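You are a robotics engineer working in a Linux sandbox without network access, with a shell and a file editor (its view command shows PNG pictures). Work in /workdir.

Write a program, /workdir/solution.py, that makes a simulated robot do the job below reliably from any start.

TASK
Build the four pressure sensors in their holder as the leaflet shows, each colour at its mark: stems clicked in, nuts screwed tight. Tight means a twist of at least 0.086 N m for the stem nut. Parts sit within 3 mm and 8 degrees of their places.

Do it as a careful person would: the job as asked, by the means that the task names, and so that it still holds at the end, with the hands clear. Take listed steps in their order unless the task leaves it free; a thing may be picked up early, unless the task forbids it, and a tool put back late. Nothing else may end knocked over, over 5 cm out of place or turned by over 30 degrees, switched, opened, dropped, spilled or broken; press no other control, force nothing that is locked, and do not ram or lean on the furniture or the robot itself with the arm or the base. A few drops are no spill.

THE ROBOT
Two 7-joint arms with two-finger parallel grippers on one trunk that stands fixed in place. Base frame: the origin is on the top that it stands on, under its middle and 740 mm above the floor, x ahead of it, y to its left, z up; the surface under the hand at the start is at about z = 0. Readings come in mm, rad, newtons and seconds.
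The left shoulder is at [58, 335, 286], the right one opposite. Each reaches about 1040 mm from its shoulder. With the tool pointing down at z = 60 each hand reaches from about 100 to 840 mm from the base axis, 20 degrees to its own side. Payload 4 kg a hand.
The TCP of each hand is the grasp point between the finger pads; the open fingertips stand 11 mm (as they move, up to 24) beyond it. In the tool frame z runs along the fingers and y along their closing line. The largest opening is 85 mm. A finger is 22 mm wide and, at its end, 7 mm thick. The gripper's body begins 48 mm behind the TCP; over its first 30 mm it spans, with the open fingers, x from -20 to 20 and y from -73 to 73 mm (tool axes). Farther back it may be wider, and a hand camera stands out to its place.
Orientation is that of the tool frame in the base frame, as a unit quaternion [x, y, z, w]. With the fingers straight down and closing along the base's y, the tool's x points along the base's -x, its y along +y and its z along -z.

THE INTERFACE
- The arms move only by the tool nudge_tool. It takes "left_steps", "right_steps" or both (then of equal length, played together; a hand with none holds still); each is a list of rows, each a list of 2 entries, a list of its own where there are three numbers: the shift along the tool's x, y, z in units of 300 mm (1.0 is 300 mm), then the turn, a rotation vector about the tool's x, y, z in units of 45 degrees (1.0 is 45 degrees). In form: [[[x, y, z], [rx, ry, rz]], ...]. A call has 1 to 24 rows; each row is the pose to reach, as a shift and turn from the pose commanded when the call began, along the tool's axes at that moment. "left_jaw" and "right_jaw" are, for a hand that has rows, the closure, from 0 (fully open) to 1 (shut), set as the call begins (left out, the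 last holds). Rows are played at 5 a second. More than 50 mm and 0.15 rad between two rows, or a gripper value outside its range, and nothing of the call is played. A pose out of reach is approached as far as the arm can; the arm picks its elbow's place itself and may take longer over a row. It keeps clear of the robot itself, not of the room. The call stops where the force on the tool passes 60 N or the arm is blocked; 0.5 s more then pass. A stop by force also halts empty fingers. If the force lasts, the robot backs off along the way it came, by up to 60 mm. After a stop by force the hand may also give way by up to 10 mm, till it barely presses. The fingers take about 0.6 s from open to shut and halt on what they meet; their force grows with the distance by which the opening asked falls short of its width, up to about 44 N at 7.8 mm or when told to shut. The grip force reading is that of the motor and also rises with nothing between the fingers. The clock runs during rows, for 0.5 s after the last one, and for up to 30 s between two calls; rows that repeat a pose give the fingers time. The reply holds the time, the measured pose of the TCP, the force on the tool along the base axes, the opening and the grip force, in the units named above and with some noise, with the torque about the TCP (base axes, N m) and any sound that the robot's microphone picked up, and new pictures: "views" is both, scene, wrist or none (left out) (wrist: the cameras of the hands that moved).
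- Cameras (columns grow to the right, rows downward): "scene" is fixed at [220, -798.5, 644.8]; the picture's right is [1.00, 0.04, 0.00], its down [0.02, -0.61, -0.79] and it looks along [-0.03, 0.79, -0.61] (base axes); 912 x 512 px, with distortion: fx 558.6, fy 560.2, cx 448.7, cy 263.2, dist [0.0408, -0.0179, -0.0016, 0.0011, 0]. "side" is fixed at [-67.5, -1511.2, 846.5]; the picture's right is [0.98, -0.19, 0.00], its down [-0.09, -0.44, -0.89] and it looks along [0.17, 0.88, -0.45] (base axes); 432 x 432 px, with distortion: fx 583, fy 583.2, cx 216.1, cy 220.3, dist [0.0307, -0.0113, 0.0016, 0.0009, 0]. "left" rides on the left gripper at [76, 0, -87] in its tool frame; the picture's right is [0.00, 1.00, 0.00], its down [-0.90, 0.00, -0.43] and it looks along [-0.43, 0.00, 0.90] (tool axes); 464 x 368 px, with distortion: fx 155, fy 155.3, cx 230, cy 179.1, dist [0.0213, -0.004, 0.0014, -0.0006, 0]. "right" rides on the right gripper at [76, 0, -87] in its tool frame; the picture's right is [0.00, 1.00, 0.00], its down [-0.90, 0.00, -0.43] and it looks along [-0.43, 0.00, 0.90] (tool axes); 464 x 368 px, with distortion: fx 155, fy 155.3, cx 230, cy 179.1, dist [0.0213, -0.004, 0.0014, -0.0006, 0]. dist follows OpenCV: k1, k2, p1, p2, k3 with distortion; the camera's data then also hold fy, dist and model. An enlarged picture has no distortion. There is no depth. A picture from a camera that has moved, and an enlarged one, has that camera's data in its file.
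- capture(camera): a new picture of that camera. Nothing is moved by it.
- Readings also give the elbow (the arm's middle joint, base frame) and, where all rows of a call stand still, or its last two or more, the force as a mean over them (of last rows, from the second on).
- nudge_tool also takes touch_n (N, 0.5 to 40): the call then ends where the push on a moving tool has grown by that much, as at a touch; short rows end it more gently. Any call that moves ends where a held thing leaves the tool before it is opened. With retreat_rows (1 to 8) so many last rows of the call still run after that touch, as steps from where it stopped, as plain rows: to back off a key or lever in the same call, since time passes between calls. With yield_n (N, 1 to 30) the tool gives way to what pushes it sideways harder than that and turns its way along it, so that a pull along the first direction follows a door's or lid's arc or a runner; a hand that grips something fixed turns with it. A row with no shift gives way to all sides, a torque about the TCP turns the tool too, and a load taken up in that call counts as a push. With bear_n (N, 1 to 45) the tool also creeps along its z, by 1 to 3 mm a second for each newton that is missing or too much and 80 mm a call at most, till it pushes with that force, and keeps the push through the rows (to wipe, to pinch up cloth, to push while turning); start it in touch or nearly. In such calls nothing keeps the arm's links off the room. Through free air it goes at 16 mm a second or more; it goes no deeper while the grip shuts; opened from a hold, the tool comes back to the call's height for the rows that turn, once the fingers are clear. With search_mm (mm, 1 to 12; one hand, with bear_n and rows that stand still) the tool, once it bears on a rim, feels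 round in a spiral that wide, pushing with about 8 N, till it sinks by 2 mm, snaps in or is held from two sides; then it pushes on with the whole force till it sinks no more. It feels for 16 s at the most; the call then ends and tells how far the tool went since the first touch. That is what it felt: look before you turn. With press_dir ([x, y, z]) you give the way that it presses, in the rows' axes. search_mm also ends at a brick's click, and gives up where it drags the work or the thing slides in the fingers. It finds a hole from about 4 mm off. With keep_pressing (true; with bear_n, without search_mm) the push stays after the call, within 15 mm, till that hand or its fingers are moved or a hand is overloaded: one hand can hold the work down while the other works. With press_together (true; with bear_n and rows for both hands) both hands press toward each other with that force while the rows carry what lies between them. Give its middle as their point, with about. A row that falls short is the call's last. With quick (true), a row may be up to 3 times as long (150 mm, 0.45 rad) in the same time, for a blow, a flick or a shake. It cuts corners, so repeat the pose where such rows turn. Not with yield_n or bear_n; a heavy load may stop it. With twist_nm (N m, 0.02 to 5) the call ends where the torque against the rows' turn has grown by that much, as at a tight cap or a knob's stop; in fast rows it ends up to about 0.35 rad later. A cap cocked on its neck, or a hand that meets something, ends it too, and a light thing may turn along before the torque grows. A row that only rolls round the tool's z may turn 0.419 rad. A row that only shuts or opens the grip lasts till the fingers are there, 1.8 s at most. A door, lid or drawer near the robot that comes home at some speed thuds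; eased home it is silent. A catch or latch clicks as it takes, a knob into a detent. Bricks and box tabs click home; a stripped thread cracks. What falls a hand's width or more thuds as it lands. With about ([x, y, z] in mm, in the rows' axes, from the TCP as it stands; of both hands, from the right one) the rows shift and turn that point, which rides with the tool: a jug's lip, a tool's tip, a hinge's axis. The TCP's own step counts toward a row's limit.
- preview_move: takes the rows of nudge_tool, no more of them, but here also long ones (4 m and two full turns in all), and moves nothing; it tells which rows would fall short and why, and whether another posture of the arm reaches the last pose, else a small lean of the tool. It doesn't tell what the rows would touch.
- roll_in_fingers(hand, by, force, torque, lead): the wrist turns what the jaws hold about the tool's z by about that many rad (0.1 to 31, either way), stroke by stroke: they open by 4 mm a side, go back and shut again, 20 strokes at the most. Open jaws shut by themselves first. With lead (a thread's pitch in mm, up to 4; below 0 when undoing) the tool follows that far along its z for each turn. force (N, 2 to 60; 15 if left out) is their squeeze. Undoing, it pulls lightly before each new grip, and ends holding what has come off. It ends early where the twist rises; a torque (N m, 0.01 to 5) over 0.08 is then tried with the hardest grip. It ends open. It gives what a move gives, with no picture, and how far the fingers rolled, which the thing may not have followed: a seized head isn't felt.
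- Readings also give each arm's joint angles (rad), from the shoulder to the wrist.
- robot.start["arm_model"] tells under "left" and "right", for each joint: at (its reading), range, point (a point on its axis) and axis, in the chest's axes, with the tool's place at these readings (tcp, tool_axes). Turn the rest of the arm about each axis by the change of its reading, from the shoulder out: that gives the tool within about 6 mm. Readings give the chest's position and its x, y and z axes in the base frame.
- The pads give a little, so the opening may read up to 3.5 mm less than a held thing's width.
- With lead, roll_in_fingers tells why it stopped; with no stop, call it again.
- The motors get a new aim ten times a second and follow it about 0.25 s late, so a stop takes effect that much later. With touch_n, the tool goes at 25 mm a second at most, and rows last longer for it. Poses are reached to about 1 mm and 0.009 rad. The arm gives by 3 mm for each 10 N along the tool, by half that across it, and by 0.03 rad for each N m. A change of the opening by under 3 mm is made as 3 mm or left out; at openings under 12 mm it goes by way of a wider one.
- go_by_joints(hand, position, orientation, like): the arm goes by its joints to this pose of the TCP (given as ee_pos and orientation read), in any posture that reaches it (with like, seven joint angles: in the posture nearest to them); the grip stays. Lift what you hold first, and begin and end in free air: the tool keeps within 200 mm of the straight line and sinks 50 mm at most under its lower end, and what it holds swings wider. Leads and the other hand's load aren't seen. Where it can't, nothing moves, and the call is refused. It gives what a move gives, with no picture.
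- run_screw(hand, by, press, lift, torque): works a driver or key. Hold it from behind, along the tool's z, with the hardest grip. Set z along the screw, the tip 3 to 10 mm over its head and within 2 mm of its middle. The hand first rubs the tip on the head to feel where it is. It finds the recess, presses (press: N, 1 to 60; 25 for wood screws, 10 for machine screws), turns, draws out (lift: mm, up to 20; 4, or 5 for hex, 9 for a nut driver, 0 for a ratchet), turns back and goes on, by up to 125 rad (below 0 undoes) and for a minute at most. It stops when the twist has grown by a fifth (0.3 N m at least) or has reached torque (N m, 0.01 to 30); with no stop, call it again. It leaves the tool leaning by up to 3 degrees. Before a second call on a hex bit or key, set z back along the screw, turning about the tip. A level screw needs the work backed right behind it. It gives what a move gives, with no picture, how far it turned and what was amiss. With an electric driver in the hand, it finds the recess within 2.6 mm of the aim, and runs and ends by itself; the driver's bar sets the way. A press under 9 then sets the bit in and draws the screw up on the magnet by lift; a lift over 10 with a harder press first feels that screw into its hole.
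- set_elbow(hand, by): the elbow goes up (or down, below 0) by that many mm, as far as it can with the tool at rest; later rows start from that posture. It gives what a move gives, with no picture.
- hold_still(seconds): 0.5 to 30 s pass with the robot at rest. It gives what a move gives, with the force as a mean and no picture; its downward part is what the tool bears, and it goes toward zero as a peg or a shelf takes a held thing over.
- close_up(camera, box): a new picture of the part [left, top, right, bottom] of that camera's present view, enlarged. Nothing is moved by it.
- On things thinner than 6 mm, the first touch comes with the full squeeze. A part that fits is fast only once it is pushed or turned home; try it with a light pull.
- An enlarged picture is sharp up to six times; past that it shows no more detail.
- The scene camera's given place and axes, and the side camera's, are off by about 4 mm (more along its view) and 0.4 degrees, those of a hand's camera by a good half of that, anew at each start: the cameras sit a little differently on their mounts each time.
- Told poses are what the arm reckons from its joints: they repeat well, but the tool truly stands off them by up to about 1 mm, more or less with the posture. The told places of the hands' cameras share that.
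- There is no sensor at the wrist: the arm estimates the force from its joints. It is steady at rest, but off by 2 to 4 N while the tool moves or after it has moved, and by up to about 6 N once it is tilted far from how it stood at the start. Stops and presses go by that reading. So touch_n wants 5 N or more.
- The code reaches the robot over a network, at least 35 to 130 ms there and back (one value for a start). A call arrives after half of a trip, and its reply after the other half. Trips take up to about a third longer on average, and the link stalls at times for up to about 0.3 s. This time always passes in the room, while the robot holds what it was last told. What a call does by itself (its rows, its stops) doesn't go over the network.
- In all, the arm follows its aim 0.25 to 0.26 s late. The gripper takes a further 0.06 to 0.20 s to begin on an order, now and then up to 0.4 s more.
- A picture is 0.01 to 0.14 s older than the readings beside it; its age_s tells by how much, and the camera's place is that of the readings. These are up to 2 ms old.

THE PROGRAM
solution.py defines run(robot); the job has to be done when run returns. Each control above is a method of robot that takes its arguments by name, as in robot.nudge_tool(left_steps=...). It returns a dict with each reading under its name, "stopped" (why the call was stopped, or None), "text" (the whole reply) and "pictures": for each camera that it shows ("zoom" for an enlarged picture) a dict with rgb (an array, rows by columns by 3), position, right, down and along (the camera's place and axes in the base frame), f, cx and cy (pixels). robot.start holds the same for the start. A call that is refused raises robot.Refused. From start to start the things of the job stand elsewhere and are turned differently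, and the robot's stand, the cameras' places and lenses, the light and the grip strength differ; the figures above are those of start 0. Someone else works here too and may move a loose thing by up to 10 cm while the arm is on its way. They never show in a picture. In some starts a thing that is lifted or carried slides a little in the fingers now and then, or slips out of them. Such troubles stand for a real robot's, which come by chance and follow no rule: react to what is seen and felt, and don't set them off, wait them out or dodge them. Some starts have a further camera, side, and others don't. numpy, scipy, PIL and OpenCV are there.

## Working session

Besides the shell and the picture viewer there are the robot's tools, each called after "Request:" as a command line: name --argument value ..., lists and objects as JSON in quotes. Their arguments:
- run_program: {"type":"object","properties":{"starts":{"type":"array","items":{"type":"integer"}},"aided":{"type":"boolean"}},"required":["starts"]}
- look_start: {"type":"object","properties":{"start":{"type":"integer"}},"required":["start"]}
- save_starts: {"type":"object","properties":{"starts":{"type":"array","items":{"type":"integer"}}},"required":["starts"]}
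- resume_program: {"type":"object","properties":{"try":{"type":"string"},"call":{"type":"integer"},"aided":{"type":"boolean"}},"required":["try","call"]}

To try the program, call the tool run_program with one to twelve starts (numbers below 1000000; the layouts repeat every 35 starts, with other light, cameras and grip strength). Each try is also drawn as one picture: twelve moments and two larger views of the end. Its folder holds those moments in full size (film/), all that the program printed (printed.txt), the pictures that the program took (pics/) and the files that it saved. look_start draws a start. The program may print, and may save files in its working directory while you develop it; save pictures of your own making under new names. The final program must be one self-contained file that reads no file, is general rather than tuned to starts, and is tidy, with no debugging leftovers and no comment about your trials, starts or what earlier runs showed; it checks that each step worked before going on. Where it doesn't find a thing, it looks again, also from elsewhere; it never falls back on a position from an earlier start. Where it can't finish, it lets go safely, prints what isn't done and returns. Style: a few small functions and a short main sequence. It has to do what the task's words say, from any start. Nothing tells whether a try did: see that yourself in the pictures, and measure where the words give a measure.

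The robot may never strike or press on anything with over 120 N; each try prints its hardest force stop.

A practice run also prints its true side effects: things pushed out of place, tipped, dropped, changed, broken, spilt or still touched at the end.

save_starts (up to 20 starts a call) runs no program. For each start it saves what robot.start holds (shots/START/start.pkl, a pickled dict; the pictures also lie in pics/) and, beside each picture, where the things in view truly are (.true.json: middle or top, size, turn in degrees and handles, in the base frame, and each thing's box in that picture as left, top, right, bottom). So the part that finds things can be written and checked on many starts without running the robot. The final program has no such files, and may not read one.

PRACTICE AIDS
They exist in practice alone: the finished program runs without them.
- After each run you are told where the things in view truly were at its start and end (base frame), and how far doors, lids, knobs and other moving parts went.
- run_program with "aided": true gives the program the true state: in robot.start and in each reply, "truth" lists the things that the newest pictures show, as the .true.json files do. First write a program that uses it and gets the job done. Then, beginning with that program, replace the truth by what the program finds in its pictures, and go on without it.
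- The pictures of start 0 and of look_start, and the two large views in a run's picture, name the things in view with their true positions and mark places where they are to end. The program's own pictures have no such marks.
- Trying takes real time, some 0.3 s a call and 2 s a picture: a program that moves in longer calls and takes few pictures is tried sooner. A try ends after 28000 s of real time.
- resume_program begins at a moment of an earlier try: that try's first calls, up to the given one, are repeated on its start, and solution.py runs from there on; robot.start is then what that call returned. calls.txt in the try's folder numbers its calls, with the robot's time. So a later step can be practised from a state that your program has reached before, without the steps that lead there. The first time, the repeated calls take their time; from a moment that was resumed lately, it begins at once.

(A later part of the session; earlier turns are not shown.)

```bash
cd /workdir && cat meas.py tab.py montage.py showlog.py ba.py; ls runs; du -sh runs; df -h . | tail -1
```

```text
import numpy as np, cv2, pickle, glob
from montage import montage
def load(n): return pickle.load(open(sorted(glob.glob('runs/%s*'%n))[-1]+'/log.pkl','rb'))
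def proj(P,X):
    c=np.asarray(X,float)-P['position']; z=c@P['along']
    return np.stack([P['cx']+P['f']*(c@P['right'])/z,P['cy']+P['f']*(c@P['down'])/z],-1)
def ortho(P,o,ex,ey,rx,ry,s,grid=5,gain=1.0):
    xs=np.arange(rx[0]*s,rx[1]*s)/s; ys=np.arange(ry[0]*s,ry[1]*s)/s
    X=np.array(o,float)+xs[None,:,None]*np.array(ex)+ys[:,None,None]*np.array(ey)
    uv=proj(P,X).astype(np.float32)
    im=cv2.remap(np.ascontiguousarray(P['rgb'][...,::-1]),uv[...,0],uv[...,1],cv2.INTER_CUBIC)
    im=np.clip(im*gain,0,255).astype(np.uint8)
    if grid:
        g=im.copy()
        for x in range(int(np.ceil(rx[0]/grid))*grid,int(rx[1]),grid):
            u=int((x-rx[0])*s); cv2.line(g,(u,0),(u,9999),(255,255,0),1)
        for y in range(int(np.ceil(ry[0]/grid))*grid,int(ry[1]),grid):
            v=int((y-ry[0])*s); cv2.line(g,(0,v),(9999,v),(255,255,0),1)
        im=cv2.addWeighted(im,0.8,g,0.2,0)
        for x in range(int(np.ceil(rx[0]/grid))*grid,int(rx[1]),grid):
            cv2.putText(im,str(x),(int((x-rx[0])*s)+1,10),0,0.35,(0,255,255),1)
        for y in range(int(np.ceil(ry[0]/grid))*grid,int(ry[1]),grid):
            cv2.putText(im,str(y),(1,int((y-ry[0])*s)-1),0,0.35,(0,255,255),1)
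    return im
def tri(obs):
    A=np.zeros((3,3));b=np.zeros(3)
    for P,(u,v) in obs:
        d=P['along']+P['right']*(u-P['cx'])/P['f']+P['down']*(v-P['cy'])/P['f']; d=d/np.linalg.norm(d)
        M=np.eye(3)-np.outer(d,d);A+=M;b+=M@P['position']
    return np.linalg.solve(A,b)
import json,glob,pickle,numpy as np
def things(s):
    seen={}
    for f in sorted(glob.glob(f'shots/{s}/pics/*.true.json')):
        for t in json.load(open(f))['things']:
            seen[(t['name'],tuple(t['centre']))]=t
    return list(seen.values())
if __name__=='__main__':
    for s in range(40):
        T=things(s)
        d=pickle.load(open(f'shots/{s}/start.pkl','rb'))
        print(s,len(T),'L',d['left_ee_pos'],'R',d['right_ee_pos'])
        print('   stems',[(*[int(c) for c in t['centre']],int(t['yaw']),t['tilt']) for t in T if t['name']=='sensor stem'])
    for n in ['wheel sensor','rubber grommet','sensor stem','stem nut']:
        A=[t for s in range(40) for t in things(s) if t['name']==n]
        C=np.array([t['centre'] for t in A]); print(n,C.min(0),C.max(0),set(tuple(t['size']) for t in A),set(t['tilt'] for t in A))
    print(set(t['name'] for s in range(40) for t in things(s)))
import sys, cv2, numpy as np
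def montage(ims, cols, w=None, labels=None):
    out=[]
    for i,im in enumerate(ims):
        if isinstance(im,str): im=cv2.imread(im)
        if w: im=cv2.resize(im,(w,int(im.shape[0]*w/im.shape[1])),interpolation=cv2.INTER_AREA if w<im.shape[1] else cv2.INTER_CUBIC)
        im=im.copy()
        if labels: cv2.putText(im,str(labels[i]),(4,16),0,0.5,(0,255,255),1)
        out.append(im)
    H=max(i.shape[0] for i in out); W=max(i.shape[1] for i in out)
    rows=(len(out)+cols-1)//cols
    M=np.zeros((rows*H,cols*W,3),np.uint8)
    for i,im in enumerate(out):
        r,c=divmod(i,cols); M[r*H:r*H+im.shape[0],c*W:c*W+im.shape[1]]=im
    return M
if __name__=='__main__':
    o,cols,w=sys.argv[1],int(sys.argv[2]),int(sys.argv[3])
    fs=sys.argv[4:]
    cv2.imwrite(o,montage(fs,cols,w,[f[-28:] for f in fs]))
import sys,pickle,cv2,glob
from montage import montage
d=sorted(glob.glob('runs/%s*'%sys.argv[1]))[-1]
L=pickle.load(open(d+'/log.pkl','rb'))
sel=eval(sys.argv[2]) if len(sys.argv)>2 else range(len(L))
sel=[i for i in sel if i<len(L)]
cols=int(sys.argv[3]) if len(sys.argv)>3 else 4
w=int(sys.argv[4]) if len(sys.argv)>4 else 464
print(d,len(L))
cv2.imwrite('tmp/m1.png',montage([L[i]['rgb'][...,::-1] for i in sel],cols,w,['%d %s'%(i,L[i]['tag']) for i in sel]))
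import sys; sys.path.insert(0,'src')
from a_geom import *
from meas import *
from scipy.optimize import least_squares
np.set_printoptions(precision=3,suppress=True,linewidth=150)
def told(P):
    return frame(Rot.from_matrix(np.stack([P['right'],P['down'],P['along']],1)).as_matrix(),P['position'])
def tw(x): return frame(Rot.from_rotvec(np.array(x[3:6])/100).as_matrix(),x[:3])
def prj(P,T,X,d=0):
    c=(X-T[:3,3])@T[:3,:3]; return c[...,:2]/c[...,2:]*P['f']+[P['cx']+d,P['cy']+d]
def rect(cx,cy,z,w,l,n=6):
    t=np.linspace(-0.8,0.8,n); pts=[];nor=[]
    for s in (-1,1):
        pts+= [[cx+s*w/2,cy+k*l/2,z] for k in t]; nor+=[[s,0,0]]*n
        pts+= [[cx+k*w/2,cy+s*l/2,z] for k in t]; nor+=[[0,s,0]]*n
    return np.array(pts),np.array(nor,float)
def edges(P,T,X,N,Tn,reach):
    uv=prj(P,T,X); t=unit(prj(P,T,X+0.1*Tn)-uv); n=np.stack([t[:,1],-t[:,0]],1)
    s=np.arange(-reach-1,reach+1.01,0.5); k=np.arange(-3,4)
    G=(uv[:,None,None]+s[None,:,None,None]*n[:,None,None]+k[None,None,:,None]*t[:,None,None]).astype(np.float32)
    prof=cv2.remap(P['rgb'].astype(np.float32),G[...,0].reshape(len(X),-1),G[...,1].reshape(len(X),-1),cv2.INTER_LINEAR).reshape(len(X),len(s),len(k),3).mean(2)
    g=np.linalg.norm(prof[:,4:]-prof[:,:-4],axis=2); s=s[2:-2]
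    i=np.clip(g.argmax(1),1,len(s)-2); r=np.arange(len(X))
    a,b,c=g[r,i-1],g[r,i],g[r,i+1]; o=s[i]+0.25*(a-c)/np.minimum(a-2*b+c,-1e-6)
    H,W=P['rgb'].shape[:2]
    ok=(b>12)&(uv[:,0]>reach+3)&(uv[:,0]<W-reach-4)&(uv[:,1]>reach+3)&(uv[:,1]<H-reach-4)&(abs(o)<reach)
    return uv+o[:,None]*n,n,ok
if __name__=='__main__':
    L=load('006')[:40]
    def model(g):
        X=[];N=[];K=[]
        for i in range(4):
            y=(i-1.5)*g[0]
            for kk,r in enumerate([rect(g[1],y,g[2],g[3],g[4]),rect(0,y,g[5],g[6],g[7])]):
                X.append(r[0]);N.append(r[1]);K+=[kk]*len(r[0])
        r=rect(0,0,g[5],g[8],g[9],12);X.append(r[0]);N.append(r[1]);K+=[2]*len(r[0])
        return np.vstack(X),np.vstack(N),np.array(K)
    x=np.r_[380,-81,0, np.zeros(6), 70,-50,7,20,44,14,57,27,73,280, 0, np.zeros(48)]
    def unpack(x):
        H=frame(turn(UP,x[2]/100),[x[0],x[1],0]); X,N,K=model(x[9:19])
        return X@H[:3,:3].T+H[:3,3],N@H[:3,:3].T,K,[told(P)@tw(x[3:9])@tw(x[20+6*(i//5):26+6*(i//5)]) for i,P in enumerate(L)]
    x[3:9]=[0,-2.4,-1.1,0,0,0]
    for reach in [2,1.5,1,0.7,0.7]:
        X,N,K,Ts=unpack(x); obs=[]
        for P,T in zip(L,Ts):
            e,n,ok=edges(P,T,X,N,np.cross(UP,N),max(2,int(reach*P['f']/T[2,3]+0.5))); obs.append((e,n,ok))
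        def res(x,split=False):
            X,N,K,Ts=unpack(x)
            r=[np.sum((prj(P,T,X,x[19])-e)*n,1)[ok] for P,T,(e,n,ok) in zip(L,Ts,obs)]
            if split: return np.concatenate(r),np.concatenate([K[o[2]] for o in obs])
            return np.concatenate(r+[(x[20:].reshape(-1,6)/[.4,.4,.4,.1,.1,.1]).ravel()*0.3,x[3:6]/5])
        x=least_squares(res,x,loss='soft_l1',f_scale=0.3).x
        r,K=res(x,True); print(reach,len(r),[np.median(abs(r[K==k])).round(3) for k in range(3)],x[:3],x[3:9],x[9:20])
    print(x[20:].reshape(-1,6))
    pickle.dump(tw(x[3:9]),open('tmp/corr26.pkl','wb'))
003_start1
004_start26
005_start26
006_start26
007_start26
008_start26
009_start26
010_start26
011_start26
012_start26
013_start0
013_start1
013_start10
013_start11
013_start2
013_start3
013_start4
013_start5
013_start6
013_start7
013_start8
013_start9
493M	runs
/dev/vda        252G  2.1G   80G   3% /
```

Request:
run_program --starts '[12,13,14,15,16,17,18,19,20,21,22,23]' --aided true

```text
start 12: the program ran to its end; ended at 27 s after 34 calls; force stops 0; side effects: none; picture: runs/014_start12/film.png
truly, at the start (base frame, mm): wheel sensor middle [316.0, 201.0, 9.0], turned -29.0 degrees; rubber grommet middle [187.0, -11.0, 5.0], turned 48.0 degrees; wheel sensor middle [209.0, 271.0, 9.0], turned -130.0 degrees; rubber grommet middle [419.0, 211.0, 5.0], turned -20.0 degrees; wheel sensor middle [456.0, 114.0, 9.0], turned 44.0 degrees; rubber grommet middle [284.0, -349.0, 5.0], turned -171.0 degrees; wheel sensor middle [386.0, 310.0, 9.0], turned -75.0 degrees; rubber grommet middle [247.0, -213.0, 5.0], turned 67.0 degrees; sensor stem middle [413.0, -326.0, 34.0], turned -87.0 degrees; stem nut middle [163.0, -201.0, 11.0], turned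 11.0 degrees; sensor stem middle [362.0, -458.0, 6.0], turned -46.0 degrees; stem nut middle [175.0, -307.0, 11.0], turned -138.0 degrees; sensor stem middle [450.0, -243.0, 6.0], turned -53.0 degrees; stem nut middle [299.0, -303.0, 11.0], turned -110.0 degrees; sensor stem middle [411.0, -276.0, 34.0], turned -87.0 degrees; stem nut middle [304.0, -136.0, 11.0], turned 2.0 degrees
truly, at the end (base frame, mm): wheel sensor middle [316.0, 201.0, 9.0], turned -29.0 degrees; rubber grommet middle [187.0, -11.0, 5.0], turned 48.0 degrees; wheel sensor middle [209.0, 271.0, 9.0], turned -130.0 degrees; rubber grommet middle [419.0, 211.0, 5.0], turned -20.0 degrees; wheel sensor middle [456.0, 114.0, 9.0], turned 44.0 degrees; rubber grommet middle [284.0, -349.0, 5.0], turned -171.0 degrees; wheel sensor middle [386.0, 310.0, 9.0], turned -75.0 degrees; rubber grommet middle [247.0, -213.0, 5.0], turned 67.0 degrees; sensor stem middle [413.0, -326.0, 34.0], turned -87.0 degrees; stem nut middle [163.0, -201.0, 11.0], turned 11.0 degrees; sensor stem middle [362.0, -458.0, 6.0], turned -46.0 degrees; stem nut middle [175.0, -307.0, 11.0], turned -138.0 degrees; sensor stem middle [450.0, -243.0, 6.0], turned -53.0 degrees; stem nut middle [299.0, -303.0, 11.0], turned -110.0 degrees; sensor stem middle [411.0, -276.0, 34.0], turned -87.0 degrees; stem nut middle [304.0, -136.0, 11.0], turned 2.0 degrees

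start 13: the program ran to its end; ended at 24 s after 34 calls; force stops 0; side effects: none; picture: runs/014_start13/film.png
truly, at the start (base frame, mm): wheel sensor middle [244.0, 105.0, 9.0], turned 55.0 degrees; rubber grommet middle [461.0, 263.0, 5.0], turned 84.0 degrees; wheel sensor middle [420.0, 313.0, 9.0], turned -111.0 degrees; rubber grommet middle [448.0, 43.0, 5.0], turned 151.0 degrees; wheel sensor middle [376.0, 142.0, 9.0], turned 158.0 degrees; rubber grommet middle [304.0, -68.0, 5.0], turned 136.0 degrees; wheel sensor middle [445.0, 180.0, 9.0], turned 124.0 degrees; rubber grommet middle [573.0, -360.0, 5.0], turned 42.0 degrees; sensor stem middle [430.0, -432.0, 6.0], turned -83.0 degrees; stem nut middle [307.0, -350.0, 11.0], turned 32.0 degrees; sensor stem middle [349.0, -527.0, 6.0], turned -120.0 degrees; stem nut middle [201.0, -415.0, 11.0], turned -5.0 degrees; sensor stem middle [407.0, -277.0, 6.0], turned 156.0 degrees; stem nut middle [267.0, -480.0, 11.0], turned -147.0 degrees; sensor stem middle [370.0, -345.0, 34.0], turned -90.0 degrees; stem nut middle [256.0, -223.0, 11.0], turned 18.0 degrees
truly, at the end (base frame, mm): wheel sensor middle [244.0, 105.0, 9.0], turned 55.0 degrees; rubber grommet middle [461.0, 263.0, 5.0], turned 84.0 degrees; wheel sensor middle [420.0, 313.0, 9.0], turned -111.0 degrees; rubber grommet middle [448.0, 43.0, 5.0], turned 151.0 degrees; wheel sensor middle [376.0, 142.0, 9.0], turned 158.0 degrees; rubber grommet middle [304.0, -68.0, 5.0], turned 136.0 degrees; wheel sensor middle [445.0, 180.0, 9.0], turned 124.0 degrees; rubber grommet middle [573.0, -360.0, 5.0], turned 42.0 degrees; sensor stem middle [430.0, -432.0, 6.0], turned -83.0 degrees; stem nut middle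 [307.0, -350.0, 11.0], turned 32.0 degrees; sensor stem middle [349.0, -527.0, 6.0], turned -120.0 degrees; stem nut middle [201.0, -415.0, 11.0], turned -5.0 degrees; sensor stem middle [407.0, -277.0, 6.0], turned 156.0 degrees; stem nut middle [267.0, -480.0, 11.0], turned -147.0 degrees; sensor stem middle [370.0, -345.0, 34.0], turned -90.0 degrees; stem nut middle [256.0, -223.0, 11.0], turned 18.0 degrees

start 14: the program ran to its end; ended at 26 s after 34 calls; force stops 0; side effects: none; picture: runs/014_start14/film.png
truly, at the start (base frame, mm): wheel sensor middle [204.0, 34.0, 9.0], turned -11.0 degrees; rubber grommet middle [151.0, 50.0, 5.0], turned -22.0 degrees; wheel sensor middle [295.0, 266.0, 9.0], turned 136.0 degrees; rubber grommet middle [449.0, 183.0, 5.0], turned -47.0 degrees; wheel sensor middle [315.0, 139.0, 9.0], turned 81.0 degrees; rubber grommet middle [244.0, -79.0, 5.0], turned -99.0 degrees; wheel sensor middle [523.0, 232.0, 9.0], turned -153.0 degrees; rubber grommet middle [477.0, -316.0, 5.0], turned -12.0 degrees; sensor stem middle [338.0, -381.0, 34.0], turned -106.0 degrees; stem nut middle [234.0, -392.0, 11.0], turned -30.0 degrees; sensor stem middle [369.0, -487.0, 6.0], turned -74.0 degrees; stem nut middle [169.0, -379.0, 11.0], turned 54.0 degrees; sensor stem middle [292.0, -278.0, 6.0], turned -130.0 degrees; stem nut middle [117.0, -504.0, 11.0], turned -132.0 degrees; sensor stem middle [318.0, -329.0, 6.0], turned 15.0 degrees; stem nut middle [175.0, -209.0, 11.0], turned -16.0 degrees
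truly, at the end (base frame, mm): wheel sensor middle [204.0, 34.0, 9.0], turned -11.0 degrees; rubber grommet middle [151.0, 50.0, 5.0], turned -22.0 degrees; wheel sensor middle [295.0, 266.0, 9.0], turned 136.0 degrees; rubber grommet middle [449.0, 183.0, 5.0], turned -47.0 degrees; wheel sensor middle [315.0, 139.0, 9.0], turned 81.0 degrees; rubber grommet middle [244.0, -79.0, 5.0], turned -99.0 degrees; wheel sensor middle [523.0, 232.0, 9.0], turned -153.0 degrees; rubber grommet middle [477.0, -316.0, 5.0], turned -12.0 degrees; sensor stem middle [338.0, -381.0, 34.0], turned -106.0 degrees; stem nut middle [234.0, -392.0, 11.0], turned -30.0 degrees; sensor stem middle [369.0, -487.0, 6.0], turned -74.0 degrees; stem nut middle [169.0, -379.0, 11.0], turned 54.0 degrees; sensor stem middle [292.0, -278.0, 6.0], turned -130.0 degrees; stem nut middle [117.0, -504.0, 11.0], turned -132.0 degrees; sensor stem middle [318.0, -329.0, 6.0], turned 15.0 degrees; stem nut middle [175.0, -209.0, 11.0], turned -16.0 degrees

start 15: the program ran to its end; ended at 24 s after 34 calls; force stops 0; side effects: none; picture: runs/014_start15/film.png
truly, at the start (base frame, mm): wheel sensor middle [182.0, 148.0, 9.0], turned -179.0 degrees; rubber grommet middle [156.0, 441.0, 5.0], turned 174.0 degrees; wheel sensor middle [241.0, 242.0, 9.0], turned 18.0 degrees; rubber grommet middle [286.0, -88.0, 5.0], turned 30.0 degrees; wheel sensor middle [458.0, 231.0, 9.0], turned -105.0 degrees; rubber grommet middle [477.0, 89.0, 5.0], turned 94.0 degrees; wheel sensor middle [365.0, 390.0, 9.0], turned -174.0 degrees; rubber grommet middle [298.0, 183.0, 5.0], turned -53.0 degrees; sensor stem middle [309.0, -241.0, 6.0], turned -45.0 degrees; stem nut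 middle [245.0, -90.0, 11.0], turned -75.0 degrees; sensor stem middle [363.0, -341.0, 6.0], turned -136.0 degrees; stem nut middle [283.0, -271.0, 11.0], turned 165.0 degrees; sensor stem middle [435.0, -164.0, 6.0], turned -98.0 degrees; stem nut middle [85.0, -205.0, 11.0], turned -93.0 degrees; sensor stem middle [370.0, -195.0, 34.0], turned -90.0 degrees; stem nut middle [207.0, -112.0, 11.0], turned 11.0 degrees
truly, at the end (base frame, mm): wheel sensor middle [182.0, 148.0, 9.0], turned -179.0 degrees; rubber grommet middle [156.0, 441.0, 5.0], turned 174.0 degrees; wheel sensor middle [241.0, 242.0, 9.0], turned 18.0 degrees; rubber grommet middle [286.0, -88.0, 5.0], turned 30.0 degrees; wheel sensor middle [458.0, 231.0, 9.0], turned -105.0 degrees; rubber grommet middle [477.0, 89.0, 5.0], turned 94.0 degrees; wheel sensor middle [365.0, 390.0, 9.0], turned -174.0 degrees; rubber grommet middle [298.0, 183.0, 5.0], turned -53.0 degrees; sensor stem middle [309.0, -241.0, 6.0], turned -45.0 degrees; stem nut middle [245.0, -90.0, 11.0], turned -75.0 degrees; sensor stem middle [363.0, -341.0, 6.0], turned -136.0 degrees; stem nut middle [283.0, -271.0, 11.0], turned 165.0 degrees; sensor stem middle [435.0, -164.0, 6.0], turned -98.0 degrees; stem nut middle [85.0, -205.0, 11.0], turned -93.0 degrees; sensor stem middle [370.0, -195.0, 34.0], turned -90.0 degrees; stem nut middle [207.0, -112.0, 11.0], turned 11.0 degrees

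start 16: the program ran to its end; ended at 26 s after 34 calls; force stops 0; side effects: none; picture: runs/014_start16/film.png
truly, at the start (base frame, mm): wheel sensor middle [297.0, 116.0, 9.0], turned 176.0 degrees; rubber grommet middle [221.0, 155.0, 5.0], turned 75.0 degrees; wheel sensor middle [129.0, 195.0, 9.0], turned 21.0 degrees; rubber grommet middle [427.0, 235.0, 5.0], turned -146.0 degrees; wheel sensor middle [339.0, 184.0, 9.0], turned -91.0 degrees; rubber grommet middle [444.0, -166.0, 5.0], turned -159.0 degrees; wheel sensor middle [319.0, 282.0, 9.0], turned -2.0 degrees; rubber grommet middle [304.0, 2.0, 5.0], turned -132.0 degrees; sensor stem middle [405.0, -391.0, 6.0], turned -35.0 degrees; stem nut middle [150.0, -191.0, 11.0], turned -175.0 degrees; sensor stem middle [332.0, -510.0, 6.0], turned -87.0 degrees; stem nut middle [192.0, -272.0, 11.0], turned 18.0 degrees; sensor stem middle [427.0, -283.0, 6.0], turned -74.0 degrees; stem nut middle [185.0, -405.0, 11.0], turned -174.0 degrees; sensor stem middle [418.0, -331.0, 6.0], turned -94.0 degrees; stem nut middle [254.0, -186.0, 11.0], turned -87.0 degrees
truly, at the end (base frame, mm): wheel sensor middle [297.0, 116.0, 9.0], turned 176.0 degrees; rubber grommet middle [221.0, 155.0, 5.0], turned 75.0 degrees; wheel sensor middle [129.0, 195.0, 9.0], turned 21.0 degrees; rubber grommet middle [427.0, 235.0, 5.0], turned -146.0 degrees; wheel sensor middle [339.0, 184.0, 9.0], turned -91.0 degrees; rubber grommet middle [444.0, -166.0, 5.0], turned -159.0 degrees; wheel sensor middle [319.0, 282.0, 9.0], turned -2.0 degrees; rubber grommet middle [304.0, 2.0, 5.0], turned -132.0 degrees; sensor stem middle [405.0, -391.0, 6.0], turned -35.0 degrees; stem nut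 middle [150.0, -191.0, 11.0], turned -175.0 degrees; sensor stem middle [332.0, -510.0, 6.0], turned -87.0 degrees; stem nut middle [192.0, -272.0, 11.0], turned 18.0 degrees; sensor stem middle [427.0, -283.0, 6.0], turned -74.0 degrees; stem nut middle [185.0, -405.0, 11.0], turned -174.0 degrees; sensor stem middle [418.0, -331.0, 6.0], turned -94.0 degrees; stem nut middle [254.0, -186.0, 11.0], turned -87.0 degrees

start 17: the program ran to its end; ended at 26 s after 34 calls; force stops 0; side effects: none; picture: runs/014_start17/film.png
truly, at the start (base frame, mm): wheel sensor middle [261.0, 197.0, 9.0], turned 111.0 degrees; rubber grommet middle [528.0, 360.0, 5.0], turned -151.0 degrees; wheel sensor middle [293.0, 311.0, 9.0], turned 43.0 degrees; rubber grommet middle [308.0, -19.0, 5.0], turned -97.0 degrees; wheel sensor middle [476.0, 153.0, 9.0], turned 159.0 degrees; rubber grommet middle [300.0, -58.0, 5.0], turned -46.0 degrees; wheel sensor middle [414.0, 272.0, 9.0], turned -141.0 degrees; rubber grommet middle [268.0, 111.0, 5.0], turned -136.0 degrees; sensor stem middle [413.0, -288.0, 6.0], turned 16.0 degrees; stem nut middle [184.0, -231.0, 11.0], turned -85.0 degrees; sensor stem middle [421.0, -360.0, 6.0], turned 49.0 degrees; stem nut middle [229.0, -228.0, 11.0], turned -8.0 degrees; sensor stem middle [475.0, -190.0, 6.0], turned 8.0 degrees; stem nut middle [228.0, -364.0, 11.0], turned -149.0 degrees; sensor stem middle [437.0, -215.0, 6.0], turned -38.0 degrees; stem nut middle [448.0, -102.0, 11.0], turned -103.0 degrees
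truly, at the end (base frame, mm): wheel sensor middle [261.0, 197.0, 9.0], turned 111.0 degrees; rubber grommet middle [528.0, 360.0, 5.0], turned -151.0 degrees; wheel sensor middle [293.0, 311.0, 9.0], turned 43.0 degrees; rubber grommet middle [308.0, -19.0, 5.0], turned -97.0 degrees; wheel sensor middle [476.0, 153.0, 9.0], turned 159.0 degrees; rubber grommet middle [300.0, -58.0, 5.0], turned -46.0 degrees; wheel sensor middle [414.0, 272.0, 9.0], turned -141.0 degrees; rubber grommet middle [268.0, 111.0, 5.0], turned -136.0 degrees; sensor stem middle [413.0, -288.0, 6.0], turned 16.0 degrees; stem nut middle [184.0, -231.0, 11.0], turned -85.0 degrees; sensor stem middle [421.0, -360.0, 6.0], turned 49.0 degrees; stem nut middle [229.0, -228.0, 11.0], turned -8.0 degrees; sensor stem middle [475.0, -190.0, 6.0], turned 8.0 degrees; stem nut middle [228.0, -364.0, 11.0], turned -149.0 degrees; sensor stem middle [437.0, -215.0, 6.0], turned -38.0 degrees; stem nut middle [448.0, -102.0, 11.0], turned -103.0 degrees

start 18: the program ran to its end; ended at 26 s after 34 calls; force stops 0; side effects: none; picture: runs/014_start18/film.png
truly, at the start (base frame, mm): wheel sensor middle [163.0, -7.0, 9.0], turned -36.0 degrees; rubber grommet middle [378.0, 273.0, 5.0], turned -90.0 degrees; wheel sensor middle [268.0, 181.0, 9.0], turned -139.0 degrees; rubber grommet middle [232.0, -84.0, 5.0], turned 102.0 degrees; wheel sensor middle [290.0, 66.0, 9.0], turned -109.0 degrees; rubber grommet middle [248.0, -226.0, 5.0], turned -158.0 degrees; wheel sensor middle [480.0, 170.0, 9.0], turned -81.0 degrees; rubber grommet middle [168.0, -91.0, 5.0], turned -92.0 degrees; sensor stem middle [334.0, -486.0, 6.0], turned 12.0 degrees; stem nut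 middle [167.0, -279.0, 11.0], turned 96.0 degrees; sensor stem middle [462.0, -501.0, 6.0], turned 4.0 degrees; stem nut middle [297.0, -458.0, 11.0], turned 81.0 degrees; sensor stem middle [368.0, -294.0, 13.0], turned 133.0 degrees; stem nut middle [199.0, -465.0, 11.0], turned -14.0 degrees; sensor stem middle [393.0, -370.0, 6.0], turned -156.0 degrees; stem nut middle [300.0, -259.0, 11.0], turned -37.0 degrees
truly, at the end (base frame, mm): wheel sensor middle [163.0, -7.0, 9.0], turned -36.0 degrees; rubber grommet middle [378.0, 273.0, 5.0], turned -90.0 degrees; wheel sensor middle [268.0, 181.0, 9.0], turned -139.0 degrees; rubber grommet middle [232.0, -84.0, 5.0], turned 102.0 degrees; wheel sensor middle [290.0, 66.0, 9.0], turned -109.0 degrees; rubber grommet middle [248.0, -226.0, 5.0], turned -158.0 degrees; wheel sensor middle [480.0, 170.0, 9.0], turned -81.0 degrees; rubber grommet middle [168.0, -91.0, 5.0], turned -92.0 degrees; sensor stem middle [334.0, -486.0, 6.0], turned 12.0 degrees; stem nut middle [167.0, -279.0, 11.0], turned 96.0 degrees; sensor stem middle [462.0, -501.0, 6.0], turned 4.0 degrees; stem nut middle [297.0, -458.0, 11.0], turned 81.0 degrees; sensor stem middle [368.0, -294.0, 13.0], turned 133.0 degrees; stem nut middle [199.0, -465.0, 11.0], turned -14.0 degrees; sensor stem middle [393.0, -370.0, 6.0], turned -156.0 degrees; stem nut middle [300.0, -259.0, 11.0], turned -37.0 degrees

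start 19: the program ran to its end; ended at 28 s after 34 calls; force stops 0; side effects: none; picture: runs/014_start19/film.png
truly, at the start (base frame, mm): wheel sensor middle [129.0, 149.0, 9.0], turned 61.0 degrees; rubber grommet middle [292.0, 296.0, 5.0], turned -154.0 degrees; wheel sensor middle [163.0, 262.0, 9.0], turned -9.0 degrees; rubber grommet middle [104.0, -103.0, 5.0], turned -108.0 degrees; wheel sensor middle [281.0, 230.0, 9.0], turned -55.0 degrees; rubber grommet middle [157.0, -56.0, 5.0], turned 111.0 degrees; wheel sensor middle [448.0, 357.0, 9.0], turned 97.0 degrees; rubber grommet middle [379.0, 36.0, 5.0], turned -82.0 degrees; sensor stem middle [324.0, -305.0, 6.0], turned -29.0 degrees; stem nut middle [84.0, -169.0, 11.0], turned -64.0 degrees; sensor stem middle [315.0, -343.0, 6.0], turned -24.0 degrees; stem nut middle [126.0, -249.0, 11.0], turned -15.0 degrees; sensor stem middle [382.0, -167.0, 6.0], turned -54.0 degrees; stem nut middle [165.0, -381.0, 11.0], turned -76.0 degrees; sensor stem middle [329.0, -253.0, 6.0], turned -96.0 degrees; stem nut middle [207.0, -19.0, 11.0], turned 109.0 degrees
truly, at the end (base frame, mm): wheel sensor middle [129.0, 149.0, 9.0], turned 61.0 degrees; rubber grommet middle [292.0, 296.0, 5.0], turned -154.0 degrees; wheel sensor middle [163.0, 262.0, 9.0], turned -9.0 degrees; rubber grommet middle [104.0, -103.0, 5.0], turned -108.0 degrees; wheel sensor middle [281.0, 230.0, 9.0], turned -55.0 degrees; rubber grommet middle [157.0, -56.0, 5.0], turned 111.0 degrees; wheel sensor middle [448.0, 357.0, 9.0], turned 97.0 degrees; rubber grommet middle [379.0, 36.0, 5.0], turned -82.0 degrees; sensor stem middle [324.0, -305.0, 6.0], turned -29.0 degrees; stem nut middle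 [84.0, -169.0, 11.0], turned -64.0 degrees; sensor stem middle [315.0, -343.0, 6.0], turned -24.0 degrees; stem nut middle [126.0, -249.0, 11.0], turned -15.0 degrees; sensor stem middle [382.0, -167.0, 6.0], turned -54.0 degrees; stem nut middle [165.0, -381.0, 11.0], turned -76.0 degrees; sensor stem middle [329.0, -253.0, 6.0], turned -96.0 degrees; stem nut middle [207.0, -19.0, 11.0], turned 109.0 degrees

start 20: the program ran to its end; ended at 24 s after 34 calls; force stops 0; side effects: none; picture: runs/014_start20/film.png
truly, at the start (base frame, mm): wheel sensor middle [150.0, 79.0, 9.0], turned -18.0 degrees; rubber grommet middle [245.0, -131.0, 5.0], turned 7.0 degrees; wheel sensor middle [167.0, 276.0, 9.0], turned 178.0 degrees; rubber grommet middle [443.0, -55.0, 5.0], turned 39.0 degrees; wheel sensor middle [237.0, 203.0, 9.0], turned 16.0 degrees; rubber grommet middle [394.0, -277.0, 5.0], turned -55.0 degrees; wheel sensor middle [468.0, 350.0, 9.0], turned 93.0 degrees; rubber grommet middle [186.0, -173.0, 5.0], turned 65.0 degrees; sensor stem middle [310.0, -399.0, 6.0], turned -13.0 degrees; stem nut middle [101.0, -208.0, 11.0], turned -161.0 degrees; sensor stem middle [383.0, -502.0, 6.0], turned -154.0 degrees; stem nut middle [136.0, -313.0, 11.0], turned 0.0 degrees; sensor stem middle [345.0, -227.0, 14.0], turned 159.0 degrees; stem nut middle [220.0, -302.0, 11.0], turned 149.0 degrees; sensor stem middle [311.0, -349.0, 6.0], turned -96.0 degrees; stem nut middle [327.0, -293.0, 11.0], turned 18.0 degrees
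truly, at the end (base frame, mm): wheel sensor middle [150.0, 79.0, 9.0], turned -18.0 degrees; rubber grommet middle [245.0, -131.0, 5.0], turned 7.0 degrees; wheel sensor middle [167.0, 276.0, 9.0], turned 178.0 degrees; rubber grommet middle [443.0, -55.0, 5.0], turned 39.0 degrees; wheel sensor middle [237.0, 203.0, 9.0], turned 16.0 degrees; rubber grommet middle [394.0, -277.0, 5.0], turned -55.0 degrees; wheel sensor middle [468.0, 350.0, 9.0], turned 93.0 degrees; rubber grommet middle [186.0, -173.0, 5.0], turned 65.0 degrees; sensor stem middle [310.0, -399.0, 6.0], turned -13.0 degrees; stem nut middle [101.0, -208.0, 11.0], turned -161.0 degrees; sensor stem middle [383.0, -502.0, 6.0], turned -154.0 degrees; stem nut middle [136.0, -313.0, 11.0], turned 0.0 degrees; sensor stem middle [345.0, -227.0, 14.0], turned 159.0 degrees; stem nut middle [220.0, -302.0, 11.0], turned 149.0 degrees; sensor stem middle [311.0, -349.0, 6.0], turned -96.0 degrees; stem nut middle [327.0, -293.0, 11.0], turned 18.0 degrees

start 21: the program ran to its end; ended at 25 s after 34 calls; force stops 0; side effects: none; picture: runs/014_start21/film.png
truly, at the start (base frame, mm): wheel sensor middle [233.0, 56.0, 9.0], turned -116.0 degrees; rubber grommet middle [249.0, -137.0, 5.0], turned 170.0 degrees; wheel sensor middle [234.0, 232.0, 9.0], turned -172.0 degrees; rubber grommet middle [267.0, -221.0, 5.0], turned -65.0 degrees; wheel sensor middle [341.0, 220.0, 9.0], turned -99.0 degrees; rubber grommet middle [126.0, 35.0, 5.0], turned -36.0 degrees; wheel sensor middle [425.0, 177.0, 9.0], turned -10.0 degrees; rubber grommet middle [192.0, -55.0, 5.0], turned -97.0 degrees; sensor stem middle [396.0, -373.0, 6.0], turned -18.0 degrees; stem nut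 middle [144.0, -295.0, 11.0], turned -151.0 degrees; sensor stem middle [434.0, -432.0, 6.0], turned -88.0 degrees; stem nut middle [199.0, -361.0, 11.0], turned -80.0 degrees; sensor stem middle [454.0, -282.0, 6.0], turned -12.0 degrees; stem nut middle [375.0, -518.0, 11.0], turned 81.0 degrees; sensor stem middle [395.0, -291.0, 6.0], turned 169.0 degrees; stem nut middle [278.0, -308.0, 11.0], turned 172.0 degrees
truly, at the end (base frame, mm): wheel sensor middle [233.0, 56.0, 9.0], turned -116.0 degrees; rubber grommet middle [249.0, -137.0, 5.0], turned 170.0 degrees; wheel sensor middle [234.0, 232.0, 9.0], turned -172.0 degrees; rubber grommet middle [267.0, -221.0, 5.0], turned -65.0 degrees; wheel sensor middle [341.0, 220.0, 9.0], turned -99.0 degrees; rubber grommet middle [126.0, 35.0, 5.0], turned -36.0 degrees; wheel sensor middle [425.0, 177.0, 9.0], turned -10.0 degrees; rubber grommet middle [192.0, -55.0, 5.0], turned -97.0 degrees; sensor stem middle [396.0, -373.0, 6.0], turned -18.0 degrees; stem nut middle [144.0, -295.0, 11.0], turned -151.0 degrees; sensor stem middle [434.0, -432.0, 6.0], turned -88.0 degrees; stem nut middle [199.0, -361.0, 11.0], turned -80.0 degrees; sensor stem middle [454.0, -282.0, 6.0], turned -12.0 degrees; stem nut middle [375.0, -518.0, 11.0], turned 81.0 degrees; sensor stem middle [395.0, -291.0, 6.0], turned 169.0 degrees; stem nut middle [278.0, -308.0, 11.0], turned 172.0 degrees

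start 22: the program ran to its end; ended at 24 s after 34 calls; force stops 0; side effects: none; picture: runs/014_start22/film.png
truly, at the start (base frame, mm): wheel sensor middle [271.0, 113.0, 9.0], turned -158.0 degrees; rubber grommet middle [204.0, -21.0, 5.0], turned -163.0 degrees; wheel sensor middle [355.0, 356.0, 9.0], turned 60.0 degrees; rubber grommet middle [247.0, 258.0, 5.0], turned 161.0 degrees; wheel sensor middle [557.0, 322.0, 9.0], turned 125.0 degrees; rubber grommet middle [222.0, -151.0, 5.0], turned 106.0 degrees; wheel sensor middle [500.0, 418.0, 9.0], turned 147.0 degrees; rubber grommet middle [475.0, 7.0, 5.0], turned 24.0 degrees; sensor stem middle [410.0, -263.0, 6.0], turned 161.0 degrees; stem nut middle [298.0, -135.0, 11.0], turned -17.0 degrees; sensor stem middle [358.0, -339.0, 6.0], turned -134.0 degrees; stem nut middle [266.0, -231.0, 11.0], turned -171.0 degrees; sensor stem middle [449.0, -135.0, 6.0], turned 143.0 degrees; stem nut middle [426.0, -414.0, 11.0], turned 98.0 degrees; sensor stem middle [452.0, -203.0, 6.0], turned -104.0 degrees; stem nut middle [187.0, -64.0, 11.0], turned 1.0 degrees
truly, at the end (base frame, mm): wheel sensor middle [271.0, 113.0, 9.0], turned -158.0 degrees; rubber grommet middle [204.0, -21.0, 5.0], turned -163.0 degrees; wheel sensor middle [355.0, 356.0, 9.0], turned 60.0 degrees; rubber grommet middle [247.0, 258.0, 5.0], turned 161.0 degrees; wheel sensor middle [557.0, 322.0, 9.0], turned 125.0 degrees; rubber grommet middle [222.0, -151.0, 5.0], turned 106.0 degrees; wheel sensor middle [500.0, 418.0, 9.0], turned 147.0 degrees; rubber grommet middle [475.0, 7.0, 5.0], turned 24.0 degrees; sensor stem middle [410.0, -263.0, 6.0], turned 161.0 degrees; stem nut middle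 [298.0, -135.0, 11.0], turned -17.0 degrees; sensor stem middle [358.0, -339.0, 6.0], turned -134.0 degrees; stem nut middle [266.0, -231.0, 11.0], turned -171.0 degrees; sensor stem middle [449.0, -135.0, 6.0], turned 143.0 degrees; stem nut middle [426.0, -414.0, 11.0], turned 98.0 degrees; sensor stem middle [452.0, -203.0, 6.0], turned -104.0 degrees; stem nut middle [187.0, -64.0, 11.0], turned 1.0 degrees

start 23: the program ran to its end; ended at 27 s after 34 calls; force stops 0; side effects: none; picture: runs/014_start23/film.png
truly, at the start (base frame, mm): wheel sensor middle [265.0, 171.0, 9.0], turned -66.0 degrees; rubber grommet middle [238.0, -3.0, 5.0], turned -52.0 degrees; wheel sensor middle [230.0, 299.0, 9.0], turned -111.0 degrees; rubber grommet middle [407.0, 212.0, 5.0], turned -81.0 degrees; wheel sensor middle [269.0, 95.0, 9.0], turned -152.0 degrees; rubber grommet middle [215.0, 111.0, 5.0], turned -90.0 degrees; wheel sensor middle [346.0, 261.0, 9.0], turned -31.0 degrees; rubber grommet middle [447.0, 47.0, 5.0], turned -21.0 degrees; sensor stem middle [410.0, -324.0, 6.0], turned -35.0 degrees; stem nut middle [239.0, -257.0, 11.0], turned 0.0 degrees; sensor stem middle [291.0, -424.0, 6.0], turned 1.0 degrees; stem nut middle [228.0, -206.0, 11.0], turned 61.0 degrees; sensor stem middle [441.0, -215.0, 6.0], turned 125.0 degrees; stem nut middle [132.0, -424.0, 11.0], turned -60.0 degrees; sensor stem middle [425.0, -264.0, 6.0], turned 63.0 degrees; stem nut middle [261.0, -166.0, 11.0], turned -148.0 degrees
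truly, at the end (base frame, mm): wheel sensor middle [265.0, 171.0, 9.0], turned -66.0 degrees; rubber grommet middle [238.0, -3.0, 5.0], turned -52.0 degrees; wheel sensor middle [230.0, 299.0, 9.0], turned -111.0 degrees; rubber grommet middle [407.0, 212.0, 5.0], turned -81.0 degrees; wheel sensor middle [269.0, 95.0, 9.0], turned -152.0 degrees; rubber grommet middle [215.0, 111.0, 5.0], turned -90.0 degrees; wheel sensor middle [346.0, 261.0, 9.0], turned -31.0 degrees; rubber grommet middle [447.0, 47.0, 5.0], turned -21.0 degrees; sensor stem middle [410.0, -324.0, 6.0], turned -35.0 degrees; stem nut middle [239.0, -257.0, 11.0], turned 0.0 degrees; sensor stem middle [291.0, -424.0, 6.0], turned 1.0 degrees; stem nut middle [228.0, -206.0, 11.0], turned 61.0 degrees; sensor stem middle [441.0, -215.0, 6.0], turned 125.0 degrees; stem nut middle [132.0, -424.0, 11.0], turned -60.0 degrees; sensor stem middle [425.0, -264.0, 6.0], turned 63.0 degrees; stem nut middle [261.0, -166.0, 11.0], turned -148.0 degrees
```

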